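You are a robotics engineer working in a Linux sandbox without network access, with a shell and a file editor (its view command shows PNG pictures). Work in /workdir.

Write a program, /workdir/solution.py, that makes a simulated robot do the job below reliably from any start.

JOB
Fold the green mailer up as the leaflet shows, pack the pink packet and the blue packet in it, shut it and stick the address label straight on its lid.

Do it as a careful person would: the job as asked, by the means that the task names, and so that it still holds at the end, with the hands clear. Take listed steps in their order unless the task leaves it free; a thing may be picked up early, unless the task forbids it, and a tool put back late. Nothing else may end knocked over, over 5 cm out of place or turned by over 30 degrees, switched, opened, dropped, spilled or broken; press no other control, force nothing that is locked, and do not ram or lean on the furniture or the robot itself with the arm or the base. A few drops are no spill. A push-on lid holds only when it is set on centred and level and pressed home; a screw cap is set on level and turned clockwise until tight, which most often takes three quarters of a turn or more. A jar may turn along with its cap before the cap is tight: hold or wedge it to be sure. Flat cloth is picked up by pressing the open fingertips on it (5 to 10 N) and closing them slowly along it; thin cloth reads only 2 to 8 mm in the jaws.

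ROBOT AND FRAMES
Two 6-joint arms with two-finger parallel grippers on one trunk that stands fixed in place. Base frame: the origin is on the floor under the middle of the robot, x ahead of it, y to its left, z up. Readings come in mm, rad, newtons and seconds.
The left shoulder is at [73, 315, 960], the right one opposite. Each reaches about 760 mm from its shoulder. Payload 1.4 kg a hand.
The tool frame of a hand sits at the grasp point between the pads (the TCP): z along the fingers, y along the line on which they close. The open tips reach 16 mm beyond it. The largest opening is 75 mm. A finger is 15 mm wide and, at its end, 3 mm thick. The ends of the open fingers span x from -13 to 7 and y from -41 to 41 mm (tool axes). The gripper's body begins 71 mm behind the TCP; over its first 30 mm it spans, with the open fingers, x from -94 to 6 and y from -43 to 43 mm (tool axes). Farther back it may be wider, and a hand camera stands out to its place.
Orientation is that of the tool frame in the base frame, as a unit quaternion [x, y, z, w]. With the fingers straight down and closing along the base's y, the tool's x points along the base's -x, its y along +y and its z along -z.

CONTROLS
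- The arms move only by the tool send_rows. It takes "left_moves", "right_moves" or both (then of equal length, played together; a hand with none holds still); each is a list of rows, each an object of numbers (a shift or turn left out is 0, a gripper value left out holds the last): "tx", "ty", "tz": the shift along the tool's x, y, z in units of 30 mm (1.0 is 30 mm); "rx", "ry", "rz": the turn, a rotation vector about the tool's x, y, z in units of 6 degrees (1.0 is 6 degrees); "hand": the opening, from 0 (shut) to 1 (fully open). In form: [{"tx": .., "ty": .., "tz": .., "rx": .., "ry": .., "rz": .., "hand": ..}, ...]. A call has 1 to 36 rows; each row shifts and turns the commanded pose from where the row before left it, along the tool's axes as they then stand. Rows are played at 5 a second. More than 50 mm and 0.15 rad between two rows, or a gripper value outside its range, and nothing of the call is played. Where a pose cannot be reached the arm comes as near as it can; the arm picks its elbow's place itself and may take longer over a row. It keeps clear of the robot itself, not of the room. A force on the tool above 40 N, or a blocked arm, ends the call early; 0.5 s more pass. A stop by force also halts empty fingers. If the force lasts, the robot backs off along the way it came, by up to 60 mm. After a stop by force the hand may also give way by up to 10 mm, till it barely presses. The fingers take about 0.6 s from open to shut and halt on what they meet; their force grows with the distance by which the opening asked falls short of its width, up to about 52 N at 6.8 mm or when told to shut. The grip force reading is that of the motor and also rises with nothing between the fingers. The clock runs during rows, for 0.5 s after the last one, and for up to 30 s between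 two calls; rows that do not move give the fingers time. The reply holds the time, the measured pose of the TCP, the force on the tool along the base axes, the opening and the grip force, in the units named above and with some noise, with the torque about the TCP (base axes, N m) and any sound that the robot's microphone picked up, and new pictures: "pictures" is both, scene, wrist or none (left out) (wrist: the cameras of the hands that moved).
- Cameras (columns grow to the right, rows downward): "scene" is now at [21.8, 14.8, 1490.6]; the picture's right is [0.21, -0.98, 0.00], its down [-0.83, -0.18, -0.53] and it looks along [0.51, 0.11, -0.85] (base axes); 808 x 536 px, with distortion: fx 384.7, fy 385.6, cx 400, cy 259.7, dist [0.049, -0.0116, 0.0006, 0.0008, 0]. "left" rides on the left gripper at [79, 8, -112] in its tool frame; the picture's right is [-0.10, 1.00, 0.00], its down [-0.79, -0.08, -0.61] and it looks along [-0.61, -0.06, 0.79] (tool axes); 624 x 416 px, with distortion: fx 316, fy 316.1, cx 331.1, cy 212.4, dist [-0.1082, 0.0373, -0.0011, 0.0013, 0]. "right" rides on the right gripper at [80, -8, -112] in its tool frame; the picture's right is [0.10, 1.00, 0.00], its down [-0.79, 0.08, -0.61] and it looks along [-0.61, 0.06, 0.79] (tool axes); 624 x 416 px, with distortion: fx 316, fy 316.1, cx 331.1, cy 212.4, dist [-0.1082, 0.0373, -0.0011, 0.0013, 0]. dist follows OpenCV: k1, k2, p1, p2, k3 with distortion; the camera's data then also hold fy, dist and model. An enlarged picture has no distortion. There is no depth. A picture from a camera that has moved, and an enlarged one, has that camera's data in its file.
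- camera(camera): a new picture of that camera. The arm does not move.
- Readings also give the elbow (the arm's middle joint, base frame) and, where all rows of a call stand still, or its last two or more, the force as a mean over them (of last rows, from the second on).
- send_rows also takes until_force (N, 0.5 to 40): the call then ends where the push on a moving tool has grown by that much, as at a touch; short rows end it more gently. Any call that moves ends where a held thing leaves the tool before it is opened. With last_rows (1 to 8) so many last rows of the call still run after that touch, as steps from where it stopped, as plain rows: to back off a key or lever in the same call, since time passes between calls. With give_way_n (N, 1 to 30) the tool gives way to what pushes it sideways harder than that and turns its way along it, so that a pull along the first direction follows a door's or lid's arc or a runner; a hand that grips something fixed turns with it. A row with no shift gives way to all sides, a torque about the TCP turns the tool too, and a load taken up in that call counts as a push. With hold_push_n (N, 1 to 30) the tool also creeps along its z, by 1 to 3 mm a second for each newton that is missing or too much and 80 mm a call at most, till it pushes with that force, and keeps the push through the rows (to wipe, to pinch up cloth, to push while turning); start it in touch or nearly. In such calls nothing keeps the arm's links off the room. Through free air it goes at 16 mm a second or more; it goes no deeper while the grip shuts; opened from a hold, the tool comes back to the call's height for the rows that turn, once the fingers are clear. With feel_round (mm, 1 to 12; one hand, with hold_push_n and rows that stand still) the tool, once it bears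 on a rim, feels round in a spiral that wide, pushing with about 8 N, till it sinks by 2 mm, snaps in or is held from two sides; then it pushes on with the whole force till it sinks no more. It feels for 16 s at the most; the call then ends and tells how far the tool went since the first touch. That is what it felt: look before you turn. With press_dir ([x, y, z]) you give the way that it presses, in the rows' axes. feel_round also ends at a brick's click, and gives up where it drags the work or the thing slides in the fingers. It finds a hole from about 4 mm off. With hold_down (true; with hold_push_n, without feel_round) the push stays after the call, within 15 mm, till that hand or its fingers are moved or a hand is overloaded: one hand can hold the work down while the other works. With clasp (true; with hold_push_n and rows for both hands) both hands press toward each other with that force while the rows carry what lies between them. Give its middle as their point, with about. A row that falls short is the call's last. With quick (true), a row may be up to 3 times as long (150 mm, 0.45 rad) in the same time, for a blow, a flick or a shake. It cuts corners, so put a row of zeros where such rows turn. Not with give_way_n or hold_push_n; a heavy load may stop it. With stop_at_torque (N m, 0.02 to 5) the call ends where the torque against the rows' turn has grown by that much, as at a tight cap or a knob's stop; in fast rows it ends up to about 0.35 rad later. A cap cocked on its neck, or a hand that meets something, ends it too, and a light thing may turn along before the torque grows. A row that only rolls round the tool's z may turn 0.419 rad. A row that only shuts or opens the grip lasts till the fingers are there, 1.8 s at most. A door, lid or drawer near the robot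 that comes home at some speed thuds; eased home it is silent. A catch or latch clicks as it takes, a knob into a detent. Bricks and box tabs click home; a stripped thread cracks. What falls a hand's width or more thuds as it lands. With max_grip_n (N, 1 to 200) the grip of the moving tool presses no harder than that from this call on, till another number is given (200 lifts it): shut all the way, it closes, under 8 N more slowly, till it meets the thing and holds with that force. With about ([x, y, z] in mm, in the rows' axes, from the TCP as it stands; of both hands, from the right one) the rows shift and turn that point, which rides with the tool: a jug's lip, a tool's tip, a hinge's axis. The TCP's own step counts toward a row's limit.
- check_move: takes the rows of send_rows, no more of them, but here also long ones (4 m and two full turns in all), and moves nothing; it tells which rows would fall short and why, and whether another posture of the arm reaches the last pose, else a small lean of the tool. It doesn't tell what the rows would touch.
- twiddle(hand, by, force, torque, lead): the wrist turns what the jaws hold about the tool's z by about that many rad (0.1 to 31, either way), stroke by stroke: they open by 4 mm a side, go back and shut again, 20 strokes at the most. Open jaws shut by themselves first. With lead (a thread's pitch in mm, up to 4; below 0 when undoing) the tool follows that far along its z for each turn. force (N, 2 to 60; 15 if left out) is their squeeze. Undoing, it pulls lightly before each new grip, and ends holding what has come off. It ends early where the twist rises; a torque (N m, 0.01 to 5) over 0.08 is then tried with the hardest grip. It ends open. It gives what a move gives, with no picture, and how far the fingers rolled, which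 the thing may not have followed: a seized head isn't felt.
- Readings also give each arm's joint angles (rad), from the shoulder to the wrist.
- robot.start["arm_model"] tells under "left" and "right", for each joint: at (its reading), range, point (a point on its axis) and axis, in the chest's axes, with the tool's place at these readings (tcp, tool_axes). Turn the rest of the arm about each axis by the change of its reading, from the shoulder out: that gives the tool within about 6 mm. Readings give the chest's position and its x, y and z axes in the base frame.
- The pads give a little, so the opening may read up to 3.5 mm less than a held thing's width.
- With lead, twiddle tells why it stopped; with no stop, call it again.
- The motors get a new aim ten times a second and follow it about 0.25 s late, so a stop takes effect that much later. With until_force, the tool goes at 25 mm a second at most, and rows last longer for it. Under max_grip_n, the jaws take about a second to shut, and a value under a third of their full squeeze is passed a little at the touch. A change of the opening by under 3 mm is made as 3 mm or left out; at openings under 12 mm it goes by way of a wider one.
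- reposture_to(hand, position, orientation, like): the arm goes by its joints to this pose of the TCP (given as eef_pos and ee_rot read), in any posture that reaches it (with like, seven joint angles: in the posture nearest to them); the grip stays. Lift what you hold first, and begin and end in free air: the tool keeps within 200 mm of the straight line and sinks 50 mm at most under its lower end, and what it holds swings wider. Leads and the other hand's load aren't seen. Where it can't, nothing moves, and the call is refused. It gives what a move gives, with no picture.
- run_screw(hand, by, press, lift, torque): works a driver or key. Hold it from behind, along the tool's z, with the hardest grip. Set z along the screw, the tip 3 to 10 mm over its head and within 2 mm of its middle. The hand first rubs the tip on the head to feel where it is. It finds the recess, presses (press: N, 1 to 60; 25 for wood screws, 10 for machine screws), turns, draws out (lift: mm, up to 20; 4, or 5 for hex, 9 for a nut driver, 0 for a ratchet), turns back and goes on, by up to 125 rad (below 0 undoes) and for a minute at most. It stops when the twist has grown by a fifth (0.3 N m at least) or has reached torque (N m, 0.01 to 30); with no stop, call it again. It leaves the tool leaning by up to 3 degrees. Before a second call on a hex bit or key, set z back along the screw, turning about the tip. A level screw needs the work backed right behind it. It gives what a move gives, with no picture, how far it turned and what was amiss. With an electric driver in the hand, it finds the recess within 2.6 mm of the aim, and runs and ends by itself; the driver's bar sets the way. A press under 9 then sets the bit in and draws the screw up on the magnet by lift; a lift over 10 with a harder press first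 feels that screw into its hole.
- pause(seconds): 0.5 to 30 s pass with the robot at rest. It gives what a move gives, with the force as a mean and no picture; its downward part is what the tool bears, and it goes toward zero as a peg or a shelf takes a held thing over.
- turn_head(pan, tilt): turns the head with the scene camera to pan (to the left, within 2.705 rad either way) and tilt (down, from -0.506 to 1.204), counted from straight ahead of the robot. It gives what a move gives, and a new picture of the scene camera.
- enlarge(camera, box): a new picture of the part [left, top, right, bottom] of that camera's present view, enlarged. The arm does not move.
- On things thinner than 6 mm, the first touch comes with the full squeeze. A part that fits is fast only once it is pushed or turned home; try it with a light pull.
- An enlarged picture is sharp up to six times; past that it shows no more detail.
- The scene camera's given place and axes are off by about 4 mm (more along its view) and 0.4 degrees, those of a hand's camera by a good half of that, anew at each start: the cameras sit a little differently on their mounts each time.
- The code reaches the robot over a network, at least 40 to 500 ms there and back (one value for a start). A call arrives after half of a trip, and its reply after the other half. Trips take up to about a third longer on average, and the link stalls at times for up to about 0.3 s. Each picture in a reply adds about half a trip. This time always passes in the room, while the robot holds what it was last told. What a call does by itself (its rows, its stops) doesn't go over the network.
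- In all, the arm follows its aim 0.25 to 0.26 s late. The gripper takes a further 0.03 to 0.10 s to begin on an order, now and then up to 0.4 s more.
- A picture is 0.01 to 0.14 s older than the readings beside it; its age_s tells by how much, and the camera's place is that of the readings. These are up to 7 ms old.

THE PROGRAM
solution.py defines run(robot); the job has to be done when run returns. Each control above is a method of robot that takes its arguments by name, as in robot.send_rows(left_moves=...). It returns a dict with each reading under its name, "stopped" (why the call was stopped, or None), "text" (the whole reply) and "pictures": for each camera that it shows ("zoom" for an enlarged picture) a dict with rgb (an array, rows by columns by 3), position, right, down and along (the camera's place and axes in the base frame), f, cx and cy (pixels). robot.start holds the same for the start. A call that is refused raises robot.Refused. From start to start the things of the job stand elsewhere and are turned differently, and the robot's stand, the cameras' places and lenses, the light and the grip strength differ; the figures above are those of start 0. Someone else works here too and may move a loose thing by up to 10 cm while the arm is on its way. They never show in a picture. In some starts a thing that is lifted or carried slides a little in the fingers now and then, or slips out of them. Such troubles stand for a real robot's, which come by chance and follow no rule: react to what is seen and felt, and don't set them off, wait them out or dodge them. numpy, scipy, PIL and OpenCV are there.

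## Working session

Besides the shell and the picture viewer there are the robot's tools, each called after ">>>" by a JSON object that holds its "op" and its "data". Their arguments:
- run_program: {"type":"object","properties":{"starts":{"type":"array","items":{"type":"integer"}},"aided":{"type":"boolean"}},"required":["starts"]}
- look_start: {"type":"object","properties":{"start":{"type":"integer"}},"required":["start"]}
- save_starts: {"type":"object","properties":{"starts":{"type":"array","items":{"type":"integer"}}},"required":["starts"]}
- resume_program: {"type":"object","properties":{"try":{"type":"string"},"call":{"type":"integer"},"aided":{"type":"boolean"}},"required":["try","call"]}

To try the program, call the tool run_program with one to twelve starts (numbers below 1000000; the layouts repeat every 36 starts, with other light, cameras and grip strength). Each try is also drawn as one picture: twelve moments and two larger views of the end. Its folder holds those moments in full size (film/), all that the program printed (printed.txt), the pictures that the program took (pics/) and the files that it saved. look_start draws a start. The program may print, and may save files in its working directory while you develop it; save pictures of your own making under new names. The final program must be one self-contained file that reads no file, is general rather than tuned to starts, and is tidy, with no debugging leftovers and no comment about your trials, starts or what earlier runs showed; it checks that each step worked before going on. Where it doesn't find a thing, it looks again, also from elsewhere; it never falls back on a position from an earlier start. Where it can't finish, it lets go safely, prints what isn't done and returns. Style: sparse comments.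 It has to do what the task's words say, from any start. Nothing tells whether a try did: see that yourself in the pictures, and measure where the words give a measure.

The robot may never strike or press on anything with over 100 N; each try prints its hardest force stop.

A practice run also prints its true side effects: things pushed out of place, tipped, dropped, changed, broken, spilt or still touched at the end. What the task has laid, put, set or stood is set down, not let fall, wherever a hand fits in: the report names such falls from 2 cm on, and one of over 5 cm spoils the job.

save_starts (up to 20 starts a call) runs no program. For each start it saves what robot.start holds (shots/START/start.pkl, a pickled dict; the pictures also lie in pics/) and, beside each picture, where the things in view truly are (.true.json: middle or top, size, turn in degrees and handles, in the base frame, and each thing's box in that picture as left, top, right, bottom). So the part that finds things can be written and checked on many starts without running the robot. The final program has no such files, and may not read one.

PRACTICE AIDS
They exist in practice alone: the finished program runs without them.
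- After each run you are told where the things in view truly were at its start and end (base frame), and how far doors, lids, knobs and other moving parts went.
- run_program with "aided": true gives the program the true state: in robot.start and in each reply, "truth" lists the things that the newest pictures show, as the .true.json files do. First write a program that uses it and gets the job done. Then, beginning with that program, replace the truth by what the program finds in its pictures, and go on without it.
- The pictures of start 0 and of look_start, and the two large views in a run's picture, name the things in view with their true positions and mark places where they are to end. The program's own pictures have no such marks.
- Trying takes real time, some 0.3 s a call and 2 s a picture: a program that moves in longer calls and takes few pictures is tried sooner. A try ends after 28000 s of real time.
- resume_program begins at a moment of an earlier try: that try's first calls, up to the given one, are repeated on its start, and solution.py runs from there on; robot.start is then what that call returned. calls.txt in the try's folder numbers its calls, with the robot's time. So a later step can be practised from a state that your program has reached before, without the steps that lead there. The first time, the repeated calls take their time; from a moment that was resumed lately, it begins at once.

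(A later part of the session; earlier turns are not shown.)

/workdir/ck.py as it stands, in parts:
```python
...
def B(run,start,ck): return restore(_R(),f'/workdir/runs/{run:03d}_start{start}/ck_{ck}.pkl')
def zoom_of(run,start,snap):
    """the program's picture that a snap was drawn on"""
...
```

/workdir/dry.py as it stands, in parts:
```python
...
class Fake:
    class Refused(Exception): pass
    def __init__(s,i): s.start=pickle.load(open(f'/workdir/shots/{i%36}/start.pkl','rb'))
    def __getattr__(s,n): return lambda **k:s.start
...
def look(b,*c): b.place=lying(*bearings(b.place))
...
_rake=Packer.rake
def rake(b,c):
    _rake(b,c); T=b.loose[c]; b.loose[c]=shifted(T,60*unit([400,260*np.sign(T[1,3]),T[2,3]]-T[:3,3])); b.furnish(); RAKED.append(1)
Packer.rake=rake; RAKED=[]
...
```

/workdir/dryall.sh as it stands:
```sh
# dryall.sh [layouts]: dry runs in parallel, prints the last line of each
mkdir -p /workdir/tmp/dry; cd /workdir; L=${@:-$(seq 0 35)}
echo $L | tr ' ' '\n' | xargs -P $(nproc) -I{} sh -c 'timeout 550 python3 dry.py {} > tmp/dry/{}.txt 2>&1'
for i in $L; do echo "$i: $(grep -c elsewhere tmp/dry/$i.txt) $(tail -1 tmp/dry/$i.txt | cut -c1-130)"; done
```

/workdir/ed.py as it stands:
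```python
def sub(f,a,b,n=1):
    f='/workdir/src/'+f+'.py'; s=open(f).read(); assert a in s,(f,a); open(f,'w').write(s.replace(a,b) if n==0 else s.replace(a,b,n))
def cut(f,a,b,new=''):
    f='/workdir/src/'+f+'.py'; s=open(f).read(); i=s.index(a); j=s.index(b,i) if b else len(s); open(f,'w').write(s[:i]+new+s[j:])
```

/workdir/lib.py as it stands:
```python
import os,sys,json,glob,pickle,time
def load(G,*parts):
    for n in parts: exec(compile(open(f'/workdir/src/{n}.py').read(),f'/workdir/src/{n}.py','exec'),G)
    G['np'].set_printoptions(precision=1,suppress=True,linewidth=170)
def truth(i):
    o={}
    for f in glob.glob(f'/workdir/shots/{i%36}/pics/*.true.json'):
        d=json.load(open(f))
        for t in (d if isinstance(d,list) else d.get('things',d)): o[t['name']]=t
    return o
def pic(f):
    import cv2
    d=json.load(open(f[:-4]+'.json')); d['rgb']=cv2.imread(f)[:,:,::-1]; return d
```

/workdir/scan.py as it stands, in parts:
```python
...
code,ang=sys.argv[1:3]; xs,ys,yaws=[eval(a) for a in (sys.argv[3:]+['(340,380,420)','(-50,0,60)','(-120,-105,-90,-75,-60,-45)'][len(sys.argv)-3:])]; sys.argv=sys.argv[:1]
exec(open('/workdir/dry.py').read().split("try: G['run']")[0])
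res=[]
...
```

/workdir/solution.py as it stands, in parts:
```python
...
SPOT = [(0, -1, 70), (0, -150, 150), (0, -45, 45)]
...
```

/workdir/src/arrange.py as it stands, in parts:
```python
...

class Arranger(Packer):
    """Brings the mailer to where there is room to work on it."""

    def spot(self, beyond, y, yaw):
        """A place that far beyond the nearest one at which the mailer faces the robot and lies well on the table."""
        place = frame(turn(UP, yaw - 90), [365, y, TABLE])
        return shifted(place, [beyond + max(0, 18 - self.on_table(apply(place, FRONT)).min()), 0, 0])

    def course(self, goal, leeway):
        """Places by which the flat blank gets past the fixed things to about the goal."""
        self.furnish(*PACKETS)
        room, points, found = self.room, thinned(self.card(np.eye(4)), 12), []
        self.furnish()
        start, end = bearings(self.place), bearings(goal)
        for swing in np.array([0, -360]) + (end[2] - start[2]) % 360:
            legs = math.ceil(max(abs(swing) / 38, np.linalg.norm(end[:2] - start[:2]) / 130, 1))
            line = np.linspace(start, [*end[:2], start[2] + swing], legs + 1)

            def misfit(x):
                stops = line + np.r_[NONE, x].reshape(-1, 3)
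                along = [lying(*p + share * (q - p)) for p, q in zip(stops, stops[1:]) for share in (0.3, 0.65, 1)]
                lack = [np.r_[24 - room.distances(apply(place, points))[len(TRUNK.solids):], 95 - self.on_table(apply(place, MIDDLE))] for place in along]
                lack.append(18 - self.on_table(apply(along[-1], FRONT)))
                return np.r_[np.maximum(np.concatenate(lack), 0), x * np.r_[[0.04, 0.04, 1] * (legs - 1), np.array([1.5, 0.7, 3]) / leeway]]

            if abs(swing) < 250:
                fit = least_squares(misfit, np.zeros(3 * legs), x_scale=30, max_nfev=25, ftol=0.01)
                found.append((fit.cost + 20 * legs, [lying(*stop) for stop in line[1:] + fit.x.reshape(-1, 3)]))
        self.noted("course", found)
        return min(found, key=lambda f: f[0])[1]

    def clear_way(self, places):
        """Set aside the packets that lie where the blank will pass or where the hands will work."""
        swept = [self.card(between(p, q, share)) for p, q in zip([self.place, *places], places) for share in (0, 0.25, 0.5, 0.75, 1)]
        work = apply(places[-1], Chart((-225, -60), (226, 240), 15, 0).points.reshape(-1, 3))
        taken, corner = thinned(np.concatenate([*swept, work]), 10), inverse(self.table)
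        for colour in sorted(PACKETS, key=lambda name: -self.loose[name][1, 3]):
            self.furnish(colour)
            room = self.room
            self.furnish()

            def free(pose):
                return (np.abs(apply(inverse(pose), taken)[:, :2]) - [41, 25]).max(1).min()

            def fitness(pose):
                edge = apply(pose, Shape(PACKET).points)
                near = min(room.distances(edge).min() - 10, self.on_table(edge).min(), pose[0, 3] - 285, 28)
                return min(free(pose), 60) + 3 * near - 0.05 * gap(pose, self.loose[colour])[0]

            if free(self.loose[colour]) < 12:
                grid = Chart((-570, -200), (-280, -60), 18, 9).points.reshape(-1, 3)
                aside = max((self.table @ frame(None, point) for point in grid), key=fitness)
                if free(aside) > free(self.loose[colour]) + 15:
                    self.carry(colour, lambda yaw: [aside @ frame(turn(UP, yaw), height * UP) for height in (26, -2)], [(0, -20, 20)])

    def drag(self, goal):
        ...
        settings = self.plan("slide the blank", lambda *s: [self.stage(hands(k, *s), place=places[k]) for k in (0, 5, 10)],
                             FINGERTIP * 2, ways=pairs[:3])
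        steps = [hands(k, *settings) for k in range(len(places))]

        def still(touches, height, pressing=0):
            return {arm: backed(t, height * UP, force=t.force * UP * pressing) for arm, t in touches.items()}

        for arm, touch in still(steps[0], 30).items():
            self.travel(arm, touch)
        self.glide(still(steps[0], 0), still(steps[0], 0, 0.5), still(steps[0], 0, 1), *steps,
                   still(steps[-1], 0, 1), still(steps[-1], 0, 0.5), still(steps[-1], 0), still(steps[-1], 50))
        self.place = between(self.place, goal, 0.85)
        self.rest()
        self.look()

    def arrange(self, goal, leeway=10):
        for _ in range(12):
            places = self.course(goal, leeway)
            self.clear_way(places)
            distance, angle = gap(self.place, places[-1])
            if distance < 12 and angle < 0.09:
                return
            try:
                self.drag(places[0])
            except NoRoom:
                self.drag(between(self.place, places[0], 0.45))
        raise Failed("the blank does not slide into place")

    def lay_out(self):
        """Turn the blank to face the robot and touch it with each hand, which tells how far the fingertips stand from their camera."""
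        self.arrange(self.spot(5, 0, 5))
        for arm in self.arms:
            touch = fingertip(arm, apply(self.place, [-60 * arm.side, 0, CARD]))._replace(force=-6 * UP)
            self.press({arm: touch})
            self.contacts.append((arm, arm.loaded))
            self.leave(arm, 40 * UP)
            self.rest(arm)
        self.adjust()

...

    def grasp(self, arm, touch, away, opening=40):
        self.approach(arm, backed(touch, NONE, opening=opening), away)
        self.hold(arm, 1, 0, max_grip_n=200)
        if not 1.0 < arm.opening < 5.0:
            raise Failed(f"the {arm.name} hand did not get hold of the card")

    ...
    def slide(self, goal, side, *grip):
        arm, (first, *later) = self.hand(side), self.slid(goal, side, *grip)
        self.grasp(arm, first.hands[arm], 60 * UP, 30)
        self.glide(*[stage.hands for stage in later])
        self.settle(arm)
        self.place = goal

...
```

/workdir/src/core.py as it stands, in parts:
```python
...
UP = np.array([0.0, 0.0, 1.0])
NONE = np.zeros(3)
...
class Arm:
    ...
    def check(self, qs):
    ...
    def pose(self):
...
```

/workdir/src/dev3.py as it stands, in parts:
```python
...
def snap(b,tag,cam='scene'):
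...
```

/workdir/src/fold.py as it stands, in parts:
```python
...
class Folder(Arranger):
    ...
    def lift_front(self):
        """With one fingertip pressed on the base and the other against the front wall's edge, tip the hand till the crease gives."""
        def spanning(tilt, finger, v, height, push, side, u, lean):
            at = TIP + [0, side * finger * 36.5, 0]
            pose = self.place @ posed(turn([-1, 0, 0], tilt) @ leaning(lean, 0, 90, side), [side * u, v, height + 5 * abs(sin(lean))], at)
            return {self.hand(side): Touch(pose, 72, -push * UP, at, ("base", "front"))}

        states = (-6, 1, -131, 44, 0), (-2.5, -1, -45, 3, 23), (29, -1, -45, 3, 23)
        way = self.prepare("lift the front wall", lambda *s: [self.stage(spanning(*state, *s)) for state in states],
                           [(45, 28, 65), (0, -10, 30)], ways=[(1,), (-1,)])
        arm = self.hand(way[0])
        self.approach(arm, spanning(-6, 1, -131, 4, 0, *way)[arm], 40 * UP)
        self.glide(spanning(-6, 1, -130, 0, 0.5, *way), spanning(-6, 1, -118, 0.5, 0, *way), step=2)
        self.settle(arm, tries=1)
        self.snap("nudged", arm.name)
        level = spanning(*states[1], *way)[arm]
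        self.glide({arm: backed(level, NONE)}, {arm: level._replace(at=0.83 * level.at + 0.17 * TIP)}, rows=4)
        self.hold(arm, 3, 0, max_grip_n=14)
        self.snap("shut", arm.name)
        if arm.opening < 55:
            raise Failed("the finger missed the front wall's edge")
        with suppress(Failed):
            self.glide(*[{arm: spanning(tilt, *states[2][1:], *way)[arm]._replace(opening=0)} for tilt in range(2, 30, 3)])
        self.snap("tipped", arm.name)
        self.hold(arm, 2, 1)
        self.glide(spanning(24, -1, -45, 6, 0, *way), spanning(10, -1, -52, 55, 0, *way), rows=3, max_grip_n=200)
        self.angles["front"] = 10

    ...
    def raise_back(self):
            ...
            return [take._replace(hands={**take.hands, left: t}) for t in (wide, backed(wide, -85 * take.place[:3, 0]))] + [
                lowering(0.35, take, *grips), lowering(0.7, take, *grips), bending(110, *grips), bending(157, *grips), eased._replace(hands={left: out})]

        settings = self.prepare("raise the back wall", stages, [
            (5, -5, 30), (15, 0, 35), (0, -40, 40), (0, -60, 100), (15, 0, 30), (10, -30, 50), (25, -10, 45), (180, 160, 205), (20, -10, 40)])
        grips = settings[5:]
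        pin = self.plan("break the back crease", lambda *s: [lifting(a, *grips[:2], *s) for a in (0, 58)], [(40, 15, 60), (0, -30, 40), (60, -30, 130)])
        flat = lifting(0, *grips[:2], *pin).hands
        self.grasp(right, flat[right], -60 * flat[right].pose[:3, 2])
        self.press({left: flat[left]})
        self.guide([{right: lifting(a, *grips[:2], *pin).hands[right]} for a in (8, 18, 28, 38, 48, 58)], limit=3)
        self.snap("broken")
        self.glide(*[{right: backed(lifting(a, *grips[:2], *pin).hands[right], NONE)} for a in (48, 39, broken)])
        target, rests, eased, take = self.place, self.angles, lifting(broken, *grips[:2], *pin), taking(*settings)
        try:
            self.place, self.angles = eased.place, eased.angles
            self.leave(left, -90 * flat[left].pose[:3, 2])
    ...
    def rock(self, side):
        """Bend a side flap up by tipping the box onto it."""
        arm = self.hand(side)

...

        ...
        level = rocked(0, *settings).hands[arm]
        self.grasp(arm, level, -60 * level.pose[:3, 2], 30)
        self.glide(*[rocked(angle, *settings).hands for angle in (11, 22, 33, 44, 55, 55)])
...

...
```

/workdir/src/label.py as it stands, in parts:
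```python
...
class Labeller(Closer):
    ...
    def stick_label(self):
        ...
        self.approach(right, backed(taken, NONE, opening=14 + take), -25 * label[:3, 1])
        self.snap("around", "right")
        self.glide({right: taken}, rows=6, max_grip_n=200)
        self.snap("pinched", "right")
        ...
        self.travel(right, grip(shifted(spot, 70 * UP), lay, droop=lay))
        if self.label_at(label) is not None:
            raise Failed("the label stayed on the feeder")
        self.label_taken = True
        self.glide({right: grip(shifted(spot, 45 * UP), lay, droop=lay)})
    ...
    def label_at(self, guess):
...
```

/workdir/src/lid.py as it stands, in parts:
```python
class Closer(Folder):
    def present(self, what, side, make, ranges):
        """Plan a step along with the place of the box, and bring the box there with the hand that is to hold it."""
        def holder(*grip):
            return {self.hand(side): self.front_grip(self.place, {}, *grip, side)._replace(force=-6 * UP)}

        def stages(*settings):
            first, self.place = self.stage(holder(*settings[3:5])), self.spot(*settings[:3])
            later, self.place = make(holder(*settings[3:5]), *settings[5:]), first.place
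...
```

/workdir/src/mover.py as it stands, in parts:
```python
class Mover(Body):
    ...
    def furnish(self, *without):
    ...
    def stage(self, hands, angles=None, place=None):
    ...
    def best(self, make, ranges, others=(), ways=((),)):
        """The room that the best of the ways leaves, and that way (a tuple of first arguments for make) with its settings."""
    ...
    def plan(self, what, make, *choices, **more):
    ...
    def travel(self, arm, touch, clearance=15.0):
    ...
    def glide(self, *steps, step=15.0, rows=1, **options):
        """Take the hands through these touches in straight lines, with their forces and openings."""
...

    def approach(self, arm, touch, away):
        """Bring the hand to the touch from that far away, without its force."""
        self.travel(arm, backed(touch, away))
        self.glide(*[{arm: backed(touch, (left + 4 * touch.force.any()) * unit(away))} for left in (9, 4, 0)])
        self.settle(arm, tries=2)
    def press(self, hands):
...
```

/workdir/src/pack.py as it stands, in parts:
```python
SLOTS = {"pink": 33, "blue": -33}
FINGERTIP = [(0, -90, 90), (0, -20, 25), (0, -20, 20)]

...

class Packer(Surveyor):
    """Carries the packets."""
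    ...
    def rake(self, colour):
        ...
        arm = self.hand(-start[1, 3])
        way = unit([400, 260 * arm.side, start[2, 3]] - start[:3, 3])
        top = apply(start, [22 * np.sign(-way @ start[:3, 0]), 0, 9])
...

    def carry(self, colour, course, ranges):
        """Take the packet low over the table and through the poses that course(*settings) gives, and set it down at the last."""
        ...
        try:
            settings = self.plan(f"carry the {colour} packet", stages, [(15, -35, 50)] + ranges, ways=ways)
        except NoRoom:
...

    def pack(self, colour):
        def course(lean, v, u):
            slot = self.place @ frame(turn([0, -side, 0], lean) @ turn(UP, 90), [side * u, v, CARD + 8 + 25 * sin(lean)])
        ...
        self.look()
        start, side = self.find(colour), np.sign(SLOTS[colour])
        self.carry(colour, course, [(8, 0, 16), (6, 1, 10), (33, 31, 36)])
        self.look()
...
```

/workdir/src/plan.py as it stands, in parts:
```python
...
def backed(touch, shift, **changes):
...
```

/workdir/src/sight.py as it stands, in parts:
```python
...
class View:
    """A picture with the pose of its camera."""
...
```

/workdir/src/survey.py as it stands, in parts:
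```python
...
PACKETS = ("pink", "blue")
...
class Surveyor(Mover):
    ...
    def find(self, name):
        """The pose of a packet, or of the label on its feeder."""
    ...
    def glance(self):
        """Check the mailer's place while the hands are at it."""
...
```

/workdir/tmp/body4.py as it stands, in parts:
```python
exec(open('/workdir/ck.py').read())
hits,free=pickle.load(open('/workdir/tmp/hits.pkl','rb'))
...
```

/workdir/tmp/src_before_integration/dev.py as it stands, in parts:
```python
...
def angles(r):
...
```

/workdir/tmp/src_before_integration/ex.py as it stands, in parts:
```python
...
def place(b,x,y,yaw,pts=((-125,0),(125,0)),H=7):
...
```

```bash
cd /workdir && time sh dryall.sh 23 24 25 26 27 28 29 30 31 32 33 34 35
```

```text
23: 2 DONE 1113 s cpu 44
24: 1 DONE 982 s cpu 38
25: 0 DONE 938 s cpu 36
26: 0 DONE 964 s cpu 37
27: 2 DONE 1199 s cpu 52
28: 4 DONE 1182 s cpu 54
29: 0 DONE 976 s cpu 36
30: 1 DONE 1069 s cpu 49
31: 0 DONE 945 s cpu 36
32: 3 DONE 1029 s cpu 64
33: 3 DONE 1023 s cpu 62
34: 1 DONE 944 s cpu 39
35: 0 DONE 972 s cpu 35
real	5m0.092s
user	9m42.865s
sys	0m0.695s
```

```bash
cd /workdir && for i in 11 22; do echo "--$i"; head -14 tmp/dry/$i.txt | grep -v "^=="| cut -c1-170; done; grep table tmp/dry/16.txt | head -1;  grep -A4 "pack the blue" tmp/dry/16.txt | head -12 | cut -c1-200; grep -h elsewhere tmp/dry/*.txt | sed 's/ -\?[0-9].*//' | sort | uniq -c
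```

```text
--11
table [807, 425, 740] -4 {'pink': '[425, 162, 749] -113', 'blue': '[298, 149, 749] 90', 'feeder': '[215, -498, 815] -83'}
  course [(4813, [[348, -91, -109], [415, 1, -89]])]
  plan carry the pink packet [-1, 180, 0, 15, 0] {}
  plan carry the blue packet [-1, 180, 0, 9, 0] {}
  plan slide the blank [6, 3, 0, 0, 0, 0, 0, 0] {}
  course [(3905, [[366, -57, -105], [422, -1, -104]])]
  plan slide the blank [6, 2, 0, 0, 0, 0, 0, 0] {}
  course [(1876, [[399, -14, -106]])]
  plan slide the blank [6, 2, 0, 0, 0, 0, 0, 0] {'card room': (-23, 2)}
  plan slide the blank [6, 2, 0, 0, 0, 0, 0, 0] {'card room': (1, 2)}
  course [(205, [[314, -89, -99]])]
  plan slide the blank [6, 2, 19, -3, -3, -12, -3, 1] {'card room': (3, 0)}
--22
table [811, 363, 740] -6 {'pink': '[263, 212, 749] -2', 'blue': '[482, 59, 749] 129', 'feeder': '[331, -516, 815] -100'}
  course [(209, [[242, -77, -91], [338, 48, -47]])]
  plan carry the pink packet [-1, 0, 0, -10, 0] {}
  plan slide the blank [5, 3, 18, -4, -4, 0, 0, 0] {}
  course [(202, [[250, -35, -88], [338, 50, -47]])]
  plan slide the blank [5, 3, 17, -4, -3, 0, 0, 0] {'card room': (4, 2)}
  course [(229, [[285, -14, -87], [300, 62, -89]])]
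  plan carry the blue packet [-1, 180, 0, 20, 0] {}
  plan slide the blank [5, 3, 3, -1, -1, 0, 0, 0] {}
  course [(226, [[286, 0, -86], [303, 62, -96]])]
  plan slide the blank [4, 2, 0, 0, 0, 0, 0, 0] {}
  course [(226, [[287, 8, -86], [303, 62, -96]])]
table [861, 664, 740] 1 {'pink': '[418, 415, 749] -9', 'blue': '[523, 308, 749] -142', 'feeder': '[390, -309, 815] -78'}
== pack the blue packet [365, 110, 740] -90 563 s cpu 34
  plan carry the blue packet [-1, 180, 0, 33, 14, 7, 33] {'left card': (-8, 1)}
  plan reach the blue packet [1, 0, -1] {}
Could not pack the blue packet: there is no room to carry the blue packet.
FAILED there is no room to carry the blue packet
== pack the blue packet [365, 110, 740] -90 578 s cpu 36
  plan carry the blue packet [-1, 180, 0, 14, 4, 1, 31] {'left card': (-7, 0), 'left fingers': (-2, 7)}
  plan reach the blue packet [-30, 3, -5] {}
Could not pack the blue packet: there is no room to carry the blue packet.
FAILED there is no room to carry the blue packet
== pack the blue packet [365, 110, 740] -90 592 s cpu 39
  plan carry the blue packet [-1, 180, 0, 33, 14, 3, 32] {'left fingers': (-29, 2), 'left card': (-10, 1)}
     17   elsewhere fold an ear
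      9   elsewhere lift the front wall
     10   elsewhere raise the back wall
     14   elsewhere raise the front wall
     15   elsewhere roll a side wall
      2   elsewhere tip the box
```

```bash
cd /workdir && cat > tmp/e.py <<'E'
exec(open('/workdir/ed.py').read())
sub('arrange','''        self.arrange(self.spot(5, 0, 5))
''','''        self.furnish(*PACKETS)
        _, spot = self.best(lambda *s: [self.stage({}, place=self.spot(*s))], [(12, -1, 70), SPOT[1], (5, -45, 45)], [(0, -140, 0)])
        self.arrange(self.spot(*spot))
''')
sub('arrange','def arrange(self, goal, leeway=10):','def arrange(self, goal, leeway=3):')
s=open('/workdir/src/pack.py').read(); i=s.index('    def pack(self'); f=s[i:]
cut('pack','\n    def pack(self',None)
cut('pack','    def __init__','    def rake')
sub('pack','class Packer','class Carrier'); sub('arrange','(Packer)','(Carrier)')
sub('pack','SLOTS = {"pink": 33, "blue": -33}\n','')
sub('pack','def carry(self, colour, course, ranges):','def carry(self, colour, course, ranges, plan):')
sub('pack','settings = self.plan(f"carry','settings = plan(f"carry')
sub('pack','[400, 260 * arm.side, start[2, 3]]','[400, arm.side * max(260, 240 + arm.side * self.place[1, 3]), start[2, 3]]')
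sub('arrange','for height in (26, -2)], [(0, -20, 20)])','for height in (26, -2)], [(0, -20, 20)], self.plan)')
f=f.replace('np.sign(SLOTS[colour])','1 if colour == PACKETS[0] else -1').replace('(33, 31, 36)])','(33, 31, 36)], self.prepare)')
sub('lid','''class Closer(Folder):
''','''class Closer(Folder):
    """Packs and shuts the box."""

    def __init__(self, robot):
        super().__init__(robot)
        self.packed = set()

'''+f+'\n')
s=open('/workdir/dry.py').read().replace('Packer','Carrier').replace('260*np.sign(T[1,3])','max(260,240+b.place[1,3])'); open('/workdir/dry.py','w').write(s)
E
python3 tmp/e.py; time sh dryall.sh 11 16 22 0
```

```text
11: 3 DONE 1054 s cpu 55
16: 3 DONE 968 s cpu 46
22: 3 DONE 971 s cpu 63
0: 0 DONE 941 s cpu 37
real	1m49.129s
user	3m20.517s
sys	0m0.235s
```

```bash
cd /workdir && cat > tmp/e.py <<'E'
exec(open('/workdir/ed.py').read())
sub('arrange','''            self.travel(arm, touch)
        self.glide(still''','''            self.travel(arm, touch)
        self.glance()
        self.glide(still''')
sub('arrange','''            self.press({arm: touch})
''','''            self.press({arm: touch})
            self.glance()
''')
sub('arrange','''    def grasp(self, arm, touch, away, opening=40):
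        self.approach(arm, backed(touch, NONE, opening=opening), away)
''','''    def grasp(self, arm, touch, away, opening=40, check=None):
        self.approach(arm, backed(touch, NONE, opening=opening), away, check)
''')
sub('arrange','60 * UP, 30)','60 * UP, 30, self.glance)')
sub('fold','-60 * flat[right].pose[:3, 2])','-60 * flat[right].pose[:3, 2], check=self.glance)')
sub('fold','-60 * level.pose[:3, 2], 30)','-60 * level.pose[:3, 2], 30, self.glance)')
sub('fold','4, 0, *way)[arm], 40 * UP)','4, 0, *way)[arm], 40 * UP, self.glance)')
sub('mover','''    def approach(self, arm, touch, away):
        """Bring the hand to the touch from that far away, without its force."""
        self.travel(arm, backed(touch, away))
''','''    def approach(self, arm, touch, away, check=None):
        """Bring the hand to the touch from that far away, without its force."""
        self.travel(arm, backed(touch, away))
        if check:
            check()
''')
sub('label','''        self.snap("around", "right")
''','''        self.label_at(label)
        self.snap("around", "right")
''')
E
python3 tmp/e.py; cat > tmp/t.py <<'E'
exec(open('/workdir/ck.py').read())
b=B(78,7,20); p=zoom_of(78,7,111); b.view=lambda *a:View(p,b.sight); os.chdir('/workdir/tmp')
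print(b.label_at(b.loose['label'])[:3,3]); print(b.find('label')[:3,3])
p=zoom_of(78,7,110); b.angles.update({'lid':16,'tuck':55,('wing',-1):100}); b.look('lid',('wing',-1)); print(b.angles['lid'])
b=B(78,0,15); p=zoom_of(78,0,85); b.view=lambda *a:View(p,b.sight); b.find('blue')
E
python3 tmp/t.py; rm -f tmp/s0*.jpg; sh dryall.sh 25; python3 build.py limit=4500
```

```text
  find s000 label at [427, -419, 815] -99 0.92 true -
[ 426.9 -418.8  815. ]
  find s001 label [427, -417, 815] -99 1.21 true -
[ 426.9 -418.3  815. ]
  look s002 307 16 [402, -4, 740] -73 true - 
12.845084908496784
  find s003 blue [397, 33, 757] 3 0.86 true -
25: 0 DONE 939 s cpu 37
```

>>> {"op": "run_program", "data": {"starts": [0,1,2,3,4,5,6,7,8,9,10,11], "aided": true}}

```text
start 0: the program ran to its end; ended at 1064 s after 469 calls; force stops 2, the hardest at 47 N; side effects: none; picture: runs/080_start0/film.png
truly, at the start (base frame, mm): green mailer middle [430.0, 100.0, 742.0], turned -122.0 degrees; pink packet middle [414.0, 411.0, 749.0], turned 113.0 degrees; green mailer inside top [434.0, 97.0, 743.0], turned -122.0 degrees; blue packet middle [561.0, 435.0, 749.0], turned -86.0 degrees; address label middle [653.0, -192.0, 815.0], turned -121.0 degrees; green mailer right inner wall middle [331.0, -62.0, 742.0], turned to -0.0 degrees (shut 90.0, open 0.0); green mailer right wall top middle [349.0, -32.0, 742.0], turned to -0.0 degrees (shut 90.0, open 0.0); green mailer right front ear middle [296.0, 51.0, 742.0], turned to -0.0 degrees (shut 90.0, open 0.0); green mailer right outer wall middle [368.0, -3.0, 742.0], turned to -0.0 degrees (shut 90.0, open 0.0); green mailer right back ear middle [448.0, -42.0, 742.0], turned to -0.0 degrees (shut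 90.0, open 0.0); green mailer front wall middle [354.0, 147.0, 742.0], turned to -0.0 degrees (shut 90.0, open 0.0); green mailer back wall middle [508.0, 52.0, 742.0], turned to -0.1 degrees (shut 90.0, open 0.0); green mailer right lid wing middle [531.0, -80.0, 742.0], turned to -0.0 degrees (shut 90.0, open 0.0); green mailer left front ear middle [413.0, 241.0, 742.0], turned to -0.0 degrees (shut 90.0, open 0.0); green mailer lid middle [583.0, 6.0, 742.0], turned to 0.0 degrees (shut 90.0, open 0.0); green mailer left outer wall middle [493.0, 202.0, 742.0], turned to -0.0 degrees (shut 90.0, open 0.0)
truly, at the end (base frame, mm): green mailer middle [340.0, 174.0, 741.0], turned -91.0 degrees; pink packet middle [407.0, 439.0, 749.0], turned 105.0 degrees; green mailer inside top [344.0, 174.0, 743.0], turned -91.0 degrees; blue packet middle [561.0, 435.0, 749.0], turned -86.0 degrees; address label middle [653.0, -192.0, 815.0], turned -121.0 degrees; green mailer left lid wing middle [442.0, 274.0, 851.0], turned to -0.4 degrees (shut 90.0, open 0.0); green mailer left front ear middle [304.0, 269.0, 774.0], turned to 69.5 degrees (shut 90.0, open 0.0); green mailer left inner wall middle [342.0, 363.0, 742.0], turned to 0.4 degrees (shut 90.0, open 0.0); green mailer left back ear middle [377.0, 261.0, 774.0], turned to 84.5 degrees (shut 90.0, open 0.0); green mailer left wall top middle [342.0, 329.0, 742.0], turned to -0.0 degrees (shut 90.0, open 0.0); green mailer tuck flap middle [491.0, 173.0, 918.0], turned to 0.0 degrees (shut 90.0, open 0.0); green mailer left outer wall middle [341.0, 294.0, 742.0], turned to 0.0 degrees (shut 90.0, open 0.0); green mailer lid middle [441.0, 173.0, 850.0], turned to -30.4 degrees (shut 90.0, open 0.0); green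 mailer front wall middle [278.0, 175.0, 773.0], turned to 84.7 degrees (shut 90.0, open 0.0); green mailer back wall middle [403.0, 174.0, 773.0], turned to 83.7 degrees (shut 90.0, open 0.0); green mailer right lid wing middle [440.0, 73.0, 851.0], turned to 0.2 degrees (shut 90.0, open 0.0)
truly, parts that move: green mailer right inner wall turns from 90 (shut) to 0 (open) degrees: -0 at the start, -0 to 116.8 on the way, 66.2 at the end; green mailer right wall top turns from 90 (shut) to 0 (open) degrees: -0 at the start, -0.2 to 74.7 on the way, 41.9 at the end; green mailer right front ear turns from 90 (shut) to 0 (open) degrees: -0 at the start, -69.6 to 142.3 on the way, 83.8 at the end; green mailer right outer wall turns from 90 (shut) to 0 (open) degrees: -0 at the start, -0 to 90.4 on the way, 41.6 at the end; green mailer right back ear turns from 90 (shut) to 0 (open) degrees: -0 at the start, -49.9 to 150.2 on the way, 79 at the end; green mailer front wall turns from 90 (shut) to 0 (open) degrees: -0 at the start, -0 to 158.3 on the way, 84.7 at the end; green mailer back wall turns from 90 (shut) to 0 (open) degrees: -0.1 at the start, -0.1 to 161.3 on the way, 83.7 at the end; green mailer right lid wing turns from 90 (shut) to 0 (open) degrees: -0 at the start, -0 to 0.3 on the way, 0.2 at the end

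start 1: the program ran to its end; ended at 920 s after 466 calls; force stops 5, the hardest at 50 N; side effects: none; picture: runs/080_start1/film.png
truly, at the start (base frame, mm): green mailer middle [377.0, -92.0, 741.0], turned -89.0 degrees; pink packet middle [364.0, 213.0, 749.0], turned -16.0 degrees; green mailer inside top [381.0, -92.0, 743.0], turned -89.0 degrees; blue packet middle [454.0, 333.0, 749.0], turned 12.0 degrees; address label middle [414.0, -404.0, 815.0], turned -73.0 degrees; green mailer front wall middle [286.0, -94.0, 741.0], turned to 0.0 degrees (shut 90.0, open 0.0); green mailer left inner wall middle [372.0, 97.0, 741.0], turned to 0.0 degrees (shut 90.0, open 0.0); green mailer right front ear middle [290.0, -205.0, 741.0], turned to -0.0 degrees (shut 90.0, open 0.0); green mailer left wall top middle [373.0, 63.0, 741.0], turned to 0.0 degrees (shut 90.0, open 0.0); green mailer left front ear middle [285.0, 17.0, 741.0], turned to -0.0 degrees (shut 90.0, open 0.0); green mailer right outer wall middle [380.0, -212.0, 741.0], turned to -0.0 degrees (shut 90.0, open 0.0); green mailer left outer wall middle [374.0, 28.0, 741.0], turned to -0.0 degrees (shut 90.0, open 0.0); green mailer right wall top middle [380.0, -247.0, 741.0], turned to 0.0 degrees (shut 90.0, open 0.0); green mailer back wall middle [467.0, -90.0, 741.0], turned to -0.0 degrees (shut 90.0, open 0.0); green mailer right inner wall middle [381.0, -281.0, 741.0], turned to 0.0 degrees (shut 90.0, open 0.0); green mailer right back ear middle [468.0, -201.0, 741.0], turned to 0.0 degrees (shut 90.0, open 0.0)
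truly, at the end (base frame, mm): green mailer middle [373.0, -48.0, 741.0], turned -102.0 degrees; pink packet middle [364.0, 215.0, 749.0], turned -14.0 degrees; green mailer inside top [377.0, -49.0, 743.0], turned -102.0 degrees; blue packet middle [454.0, 333.0, 749.0], turned 12.0 degrees; address label middle [412.0, -405.0, 815.0], turned -72.0 degrees; label feeder middle [448.0, -393.0, 777.0], turned -72.0 degrees; green mailer right inner wall middle [336.0, -228.0, 773.0], turned to 1.0 degrees (shut 90.0, open 0.0); green mailer right lid wing middle [452.0, -167.0, 851.0], turned to 0.9 degrees (shut 90.0, open 0.0); teal swab middle [428.0, -567.0, 755.0], turned -6.0 degrees; green mailer right wall top middle [342.0, -197.0, 761.0], turned to 0.9 degrees (shut 90.0, open 0.0); teal swab middle [425.0, -592.0, 755.0], turned -6.0 degrees; oil stained swab middle [422.0, -617.0, 755.0], turned -6.0 degrees; green mailer right outer wall middle [349.0, -164.0, 751.0], turned to 17.3 degrees (shut 90.0, open 0.0); green mailer right front ear middle [321.0, -130.0, 772.0], turned to 76.1 degrees (shut 90.0, open 0.0); teal swab middle [419.0, -642.0, 755.0], turned -6.0 degrees; green mailer right back ear middle [391.0, -143.0, 775.0], turned to 81.2 degrees (shut 90.0, open 0.0)
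truly, parts that move: green mailer front wall turns from 90 (shut) to 0 (open) degrees: 0 at the start, 0 to 158.6 on the way, 88.5 at the end; green mailer left inner wall turns from 90 (shut) to 0 (open) degrees: 0 at the start, 0 to 0.2 on the way, 0.1 at the end; green mailer right front ear turns from 90 (shut) to 0 (open) degrees: -0 at the start, -70.4 to 148.1 on the way, 76.1 at the end; green mailer left wall top turns from 90 (shut) to 0 (open) degrees: 0 at the start, -0.2 to 0 on the way, -0.1 at the end; green mailer left front ear turns from 90 (shut) to 0 (open) degrees: -0 at the start, -70.4 to 140.8 on the way, 82.6 at the end; green mailer right outer wall turns from 90 (shut) to 0 (open) degrees: -0 at the start, -0 to 54.5 on the way, 17.3 at the end; green mailer left outer wall turns from 90 (shut) to 0 (open) degrees: -0 at the start, -0 to 3.3 on the way, 0 at the end; green mailer right wall top turns from 90 (shut) to 0 (open) degrees: 0 at the start, 0 to 1 on the way, 0.9 at the end

start 2: the program ran to its end; ended at 894 s after 504 calls; force stops 2, the hardest at 52 N; side effects: none; picture: runs/080_start2/film.png
truly, at the start (base frame, mm): green mailer middle [411.0, -113.0, 741.0], turned -120.0 degrees; pink packet middle [587.0, 105.0, 749.0], turned 84.0 degrees; green mailer inside top [415.0, -115.0, 743.0], turned -120.0 degrees; blue packet middle [511.0, 258.0, 749.0], turned 47.0 degrees; address label middle [604.0, -450.0, 815.0], turned -104.0 degrees; green mailer right outer wall middle [351.0, -217.0, 741.0], turned to -0.0 degrees (shut 90.0, open 0.0); green mailer right wall top middle [333.0, -247.0, 741.0], turned to 0.0 degrees (shut 90.0, open 0.0); green mailer right front ear middle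 [278.0, -164.0, 741.0], turned to -0.0 degrees (shut 90.0, open 0.0); green mailer right inner wall middle [316.0, -276.0, 741.0], turned to 0.0 degrees (shut 90.0, open 0.0); green mailer left front ear middle [391.0, 28.0, 741.0], turned to -0.0 degrees (shut 90.0, open 0.0); green mailer right back ear middle [432.0, -254.0, 741.0], turned to 0.0 degrees (shut 90.0, open 0.0); green mailer front wall middle [334.0, -67.0, 741.0], turned to 0.0 degrees (shut 90.0, open 0.0); green mailer back wall middle [490.0, -159.0, 741.0], turned to -0.0 degrees (shut 90.0, open 0.0); green mailer left outer wall middle [472.0, -9.0, 741.0], turned to -0.0 degrees (shut 90.0, open 0.0); green mailer right lid wing middle [516.0, -291.0, 741.0], turned to 0.0 degrees (shut 90.0, open 0.0); green mailer left wall top middle [490.0, 21.0, 741.0], turned to 0.0 degrees (shut 90.0, open 0.0)
truly, at the end (base frame, mm): green mailer middle [331.0, 41.0, 741.0], turned -70.0 degrees; pink packet middle [617.0, 327.0, 749.0], turned 176.0 degrees; green mailer inside top [335.0, 43.0, 743.0], turned -70.0 degrees; blue packet middle [511.0, 258.0, 749.0], turned 47.0 degrees; address label middle [604.0, -450.0, 815.0], turned -104.0 degrees; green mailer left lid wing middle [407.0, 177.0, 842.0], turned to -0.4 degrees (shut 90.0, open 0.0); green mailer left inner wall middle [265.0, 218.0, 742.0], turned to -0.0 degrees (shut 90.0, open 0.0); green mailer left back ear middle [340.0, 138.0, 778.0], turned to 84.7 degrees (shut 90.0, open 0.0); green mailer left wall top middle [277.0, 186.0, 742.0], turned to 0.1 degrees (shut 90.0, open 0.0); green mailer tuck flap middle [499.0, 104.0, 901.0], turned to -0.0 degrees (shut 90.0, open 0.0); green mailer left front ear middle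 [263.0, 117.0, 774.0], turned to 67.9 degrees (shut 90.0, open 0.0); green mailer left outer wall middle [289.0, 154.0, 742.0], turned to 0.0 degrees (shut 90.0, open 0.0); green mailer lid middle [442.0, 83.0, 842.0], turned to -29.2 degrees (shut 90.0, open 0.0); green mailer back wall middle [395.0, 65.0, 772.0], turned to 73.2 degrees (shut 90.0, open 0.0); green mailer front wall middle [273.0, 20.0, 773.0], turned to 85.4 degrees (shut 90.0, open 0.0); green mailer right inner wall middle [380.0, -90.0, 789.0], turned to 67.4 degrees (shut 90.0, open 0.0)
truly, parts that move: green mailer right outer wall turns from 90 (shut) to 0 (open) degrees: -0 at the start, -0 to 90.4 on the way, 13.5 at the end; green mailer right wall top turns from 90 (shut) to 0 (open) degrees: 0 at the start, 0 to 70.5 on the way, 34.9 at the end; green mailer right front ear turns from 90 (shut) to 0 (open) degrees: -0 at the start, -68.2 to 143.9 on the way, 84.3 at the end; green mailer right inner wall turns from 90 (shut) to 0 (open) degrees: 0 at the start, 0 to 120.7 on the way, 67.4 at the end; green mailer left front ear turns from 90 (shut) to 0 (open) degrees: -0 at the start, -68.2 to 143.7 on the way, 67.9 at the end; green mailer right back ear turns from 90 (shut) to 0 (open) degrees: 0 at the start, -40.1 to 141.2 on the way, 82.1 at the end; green mailer front wall turns from 90 (shut) to 0 (open) degrees: 0 at the start, 0 to 157.9 on the way, 85.4 at the end; green mailer back wall turns from 90 (shut) to 0 (open) degrees: -0 at the start, -0 to 156 on the way, 73.2 at the end

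start 3: the program ran to its end; ended at 1207 s after 563 calls; force stops 4, the hardest at 54 N; side effects: none; picture: runs/080_start3/film.png
truly, at the start (base frame, mm): green mailer middle [419.0, -120.0, 742.0], turned -89.0 degrees; pink packet middle [240.0, 92.0, 749.0], turned 17.0 degrees; green mailer inside top [423.0, -120.0, 743.0], turned -89.0 degrees; blue packet middle [358.0, 181.0, 749.0], turned -41.0 degrees; address label middle [419.0, -448.0, 815.0], turned -70.0 degrees; green mailer right front ear middle [331.0, -232.0, 742.0], turned to -0.0 degrees (shut 90.0, open 0.0); green mailer right wall top middle [420.0, -275.0, 742.0], turned to -0.0 degrees (shut 90.0, open 0.0); green mailer right outer wall middle [420.0, -240.0, 742.0], turned to -0.0 degrees (shut 90.0, open 0.0); green mailer right inner wall middle [421.0, -309.0, 742.0], turned to -0.0 degrees (shut 90.0, open 0.0); green mailer left front ear middle [328.0, -10.0, 742.0], turned to -0.0 degrees (shut 90.0, open 0.0); green mailer front wall middle [328.0, -121.0, 742.0], turned to -0.0 degrees (shut 90.0, open 0.0); label feeder middle [454.0, -435.0, 777.0], turned -70.0 degrees; green mailer left inner wall middle [416.0, 69.0, 742.0], turned to -0.0 degrees (shut 90.0, open 0.0); green mailer left wall top middle [417.0, 35.0, 742.0], turned to -0.0 degrees (shut 90.0, open 0.0); green mailer right back ear middle [509.0, -230.0, 742.0], turned to -0.0 degrees (shut 90.0, open 0.0); green mailer left outer wall middle [417.0, 0.0, 742.0], turned to -0.0 degrees (shut 90.0, open 0.0)
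truly, at the end (base frame, mm): green mailer middle [353.0, 37.0, 741.0], turned -96.0 degrees; green mailer inside top [357.0, 37.0, 743.0], turned -96.0 degrees; blue packet middle [386.0, 372.0, 749.0], turned -76.0 degrees; address label middle [418.0, -423.0, 815.0], turned -84.0 degrees; label feeder middle [455.0, -420.0, 777.0], turned -84.0 degrees; green mailer left inner wall middle [373.0, 225.0, 742.0], turned to 0.0 degrees (shut 90.0, open 0.0); green mailer left front ear middle [324.0, 136.0, 775.0], turned to 67.0 degrees (shut 90.0, open 0.0); green mailer left wall top middle [369.0, 191.0, 742.0], turned to -0.0 degrees (shut 90.0, open 0.0); teal swab middle [448.0, -577.0, 755.0], turned 3.0 degrees; teal swab middle [449.0, -602.0, 755.0], turned 3.0 degrees; green mailer left lid wing middle [485.0, 124.0, 823.0], turned to -0.7 degrees (shut 90.0, open 0.0); green mailer left outer wall middle [365.0, 157.0, 742.0], turned to 0.0 degrees (shut 90.0, open 0.0); green mailer left back ear middle [399.0, 121.0, 775.0], turned to 82.7 degrees (shut 90.0, open 0.0); oil stained swab middle [450.0, -627.0, 755.0], turned 3.0 degrees; mailer leaflet middle [621.0, 285.0, 873.0], turned -92.0 degrees; teal swab middle [452.0, -652.0, 755.0], turned 3.0 degrees
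truly, parts that move: green mailer right front ear turns from 90 (shut) to 0 (open) degrees: -0 at the start, -62.4 to 142.6 on the way, 84 at the end; green mailer right wall top turns from 90 (shut) to 0 (open) degrees: -0 at the start, -0 to 73.6 on the way, 40.8 at the end; green mailer right outer wall turns from 90 (shut) to 0 (open) degrees: -0 at the start, -0 to 91.6 on the way, 51.1 at the end; green mailer right inner wall turns from 90 (shut) to 0 (open) degrees: -0 at the start, -0 to 113.3 on the way, 64 at the end; green mailer left front ear turns from 90 (shut) to 0 (open) degrees: -0 at the start, -62.4 to 141.3 on the way, 67 at the end; green mailer front wall turns from 90 (shut) to 0 (open) degrees: -0 at the start, -0 to 156.1 on the way, 82.6 at the end; green mailer left inner wall turns from 90 (shut) to 0 (open) degrees: -0 at the start, -0 to -0 on the way, 0 at the end; green mailer left wall top turns from 90 (shut) to 0 (open) degrees: -0 at the start, -0 to -0 on the way, -0 at the end

start 4: the program ran to its end; ended at 987 s after 531 calls; force stops 2, the hardest at 46 N; side effects: none; picture: runs/080_start4/film.png
truly, at the start (base frame, mm): green mailer middle [508.0, -123.0, 742.0], turned 8.0 degrees; pink packet middle [577.0, 227.0, 749.0], turned -63.0 degrees; green mailer inside top [507.0, -119.0, 743.0], turned 8.0 degrees; blue packet middle [428.0, 245.0, 749.0], turned -33.0 degrees; address label middle [441.0, -462.0, 815.0], turned -72.0 degrees; green mailer left inner wall middle [320.0, -149.0, 742.0], turned to -0.0 degrees (shut 90.0, open 0.0); green mailer left wall top middle [354.0, -145.0, 742.0], turned to -0.0 degrees (shut 90.0, open 0.0); green mailer left front ear middle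 [410.0, -227.0, 742.0], turned to -0.0 degrees (shut 90.0, open 0.0); green mailer left lid wing middle [383.0, 41.0, 742.0], turned to -0.0 degrees (shut 90.0, open 0.0); green mailer left outer wall middle [389.0, -140.0, 742.0], turned to -0.0 degrees (shut 90.0, open 0.0); green mailer tuck flap middle [471.0, 139.0, 741.0], turned to 0.0 degrees (shut 90.0, open 0.0); green mailer left back ear middle [385.0, -50.0, 742.0], turned to -0.0 degrees (shut 90.0, open 0.0); green mailer lid middle [483.0, 55.0, 742.0], turned to -0.0 degrees (shut 90.0, open 0.0); green mailer front wall middle [520.0, -213.0, 742.0], turned to -0.0 degrees (shut 90.0, open 0.0); green mailer back wall middle [495.0, -33.0, 742.0], turned to -0.0 degrees (shut 90.0, open 0.0); label feeder middle [476.0, -450.0, 777.0], turned -72.0 degrees
truly, at the end (base frame, mm): green mailer middle [345.0, 138.0, 742.0], turned -96.0 degrees; pink packet middle [380.0, 386.0, 749.0], turned -6.0 degrees; green mailer inside top [349.0, 137.0, 743.0], turned -96.0 degrees; blue packet middle [591.0, 363.0, 749.0], turned -6.0 degrees; address label middle [441.0, -462.0, 815.0], turned -72.0 degrees; green mailer left lid wing middle [455.0, 227.0, 850.0], turned to -0.9 degrees (shut 90.0, open 0.0); green mailer left front ear middle [323.0, 230.0, 771.0], turned to 80.8 degrees (shut 90.0, open 0.0); green mailer left back ear middle [390.0, 221.0, 774.0], turned to 84.7 degrees (shut 90.0, open 0.0); green mailer left inner wall middle [366.0, 326.0, 742.0], turned to 0.0 degrees (shut 90.0, open 0.0); green mailer left wall top middle [362.0, 292.0, 742.0], turned to 0.0 degrees (shut 90.0, open 0.0); green mailer tuck flap middle [495.0, 121.0, 918.0], turned to 0.0 degrees (shut 90.0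, open 0.0); green mailer left outer wall middle [358.0, 257.0, 742.0], turned to -0.0 degrees (shut 90.0, open 0.0); green mailer lid middle [443.0, 127.0, 850.0], turned to -32.3 degrees (shut 90.0, open 0.0); green mailer front wall middle [287.0, 144.0, 773.0], turned to 92.2 degrees (shut 90.0, open 0.0); label feeder middle [476.0, -450.0, 777.0], turned -72.0 degrees; green mailer back wall middle [406.0, 131.0, 773.0], turned to 85.0 degrees (shut 90.0, open 0.0)
truly, parts that move: green mailer left inner wall turns from 90 (shut) to 0 (open) degrees: -0 at the start, -0 to -0 on the way, 0 at the end; green mailer left wall top turns from 90 (shut) to 0 (open) degrees: -0 at the start, -0 to 0.1 on the way, 0 at the end; green mailer left front ear turns from 90 (shut) to 0 (open) degrees: -0 at the start, -71 to 140.5 on the way, 80.8 at the end; green mailer left lid wing turns from 90 (shut) to 0 (open) degrees: -0 at the start, -1 to 0.1 on the way, -0.9 at the end; green mailer left outer wall turns from 90 (shut) to 0 (open) degrees: -0 at the start, -0 to 3 on the way, -0 at the end; green mailer tuck flap turns from 90 (shut) to 0 (open) degrees: 0 at the start, 0 to 0 on the way, 0 at the end; green mailer left back ear turns from 90 (shut) to 0 (open) degrees: -0 at the start, -76.1 to 147.2 on the way, 84.7 at the end; green mailer lid turns from 90 (shut) to 0 (open) degrees: -0 at the start, -50.2 to 3 on the way, -32.3 at the end

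start 5: the program ran to its end; ended at 1361 s after 597 calls; force stops 5, the hardest at 57 N; side effects: none; picture: runs/080_start5/film.png
truly, at the start (base frame, mm): green mailer middle [364.0, -8.0, 742.0], turned -2.0 degrees; pink packet middle [286.0, 386.0, 749.0], turned 111.0 degrees; green mailer inside top [364.0, -4.0, 743.0], turned -2.0 degrees; blue packet middle [451.0, 397.0, 749.0], turned -107.0 degrees; address label middle [395.0, -253.0, 815.0], turned -109.0 degrees; green mailer left outer wall middle [244.0, -5.0, 742.0], turned to -0.0 degrees (shut 90.0, open 0.0); green mailer left wall top middle [209.0, -4.0, 742.0], turned to -0.0 degrees (shut 90.0, open 0.0); green mailer left front ear middle [250.0, -94.0, 742.0], turned to -0.0 degrees (shut 90.0, open 0.0); green mailer left inner wall middle [175.0, -3.0, 741.0], turned to -0.0 degrees (shut 90.0, open 0.0); green mailer left back ear middle [255.0, 84.0, 742.0], turned to -0.0 degrees (shut 90.0, open 0.0); green mailer front wall middle [361.0, -99.0, 742.0], turned to -0.0 degrees (shut 90.0, open 0.0); green mailer tuck flap middle [372.0, 256.0, 742.0], turned to 0.0 degrees (shut 90.0, open 0.0); green mailer back wall middle [366.0, 82.0, 742.0], turned to -0.1 degrees (shut 90.0, open 0.0); green mailer lid middle [369.0, 171.0, 742.0], turned to 0.0 degrees (shut 90.0, open 0.0); green mailer left lid wing middle [269.0, 175.0, 742.0], turned to -0.0 degrees (shut 90.0, open 0.0); green mailer right lid wing middle [469.0, 169.0, 742.0], turned to -0.0 degrees (shut 90.0, open 0.0)
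truly, at the end (base frame, mm): green mailer middle [382.0, 84.0, 741.0], turned -97.0 degrees; pink packet middle [286.0, 386.0, 749.0], turned 111.0 degrees; green mailer inside top [386.0, 84.0, 743.0], turned -97.0 degrees; blue packet middle [451.0, 397.0, 749.0], turned -107.0 degrees; address label middle [394.0, -255.0, 815.0], turned -108.0 degrees; teal swab middle [451.0, -461.0, 755.0], turned 2.0 degrees; label feeder middle [429.0, -267.0, 777.0], turned -108.0 degrees; teal swab middle [452.0, -486.0, 755.0], turned 2.0 degrees; oil stained swab middle [453.0, -511.0, 755.0], turned 2.0 degrees; teal swab middle [454.0, -536.0, 755.0], turned 2.0 degrees; swab rest middle [454.0, -536.0, 747.0], turned -88.0 degrees; green mailer left inner wall middle [406.0, 272.0, 742.0], turned to 0.0 degrees (shut 90.0, open 0.0); teal swab middle [456.0, -561.0, 755.0], turned 2.0 degrees; teal swab middle [457.0, -586.0, 755.0], turned 2.0 degrees; green mailer left front ear middle [359.0, 175.0, 773.0], turned to 84.3 degrees (shut 90.0, open 0.0); green mailer left wall top middle [402.0, 238.0, 742.0], turned to -0.1 degrees (shut 90.0, open 0.0)
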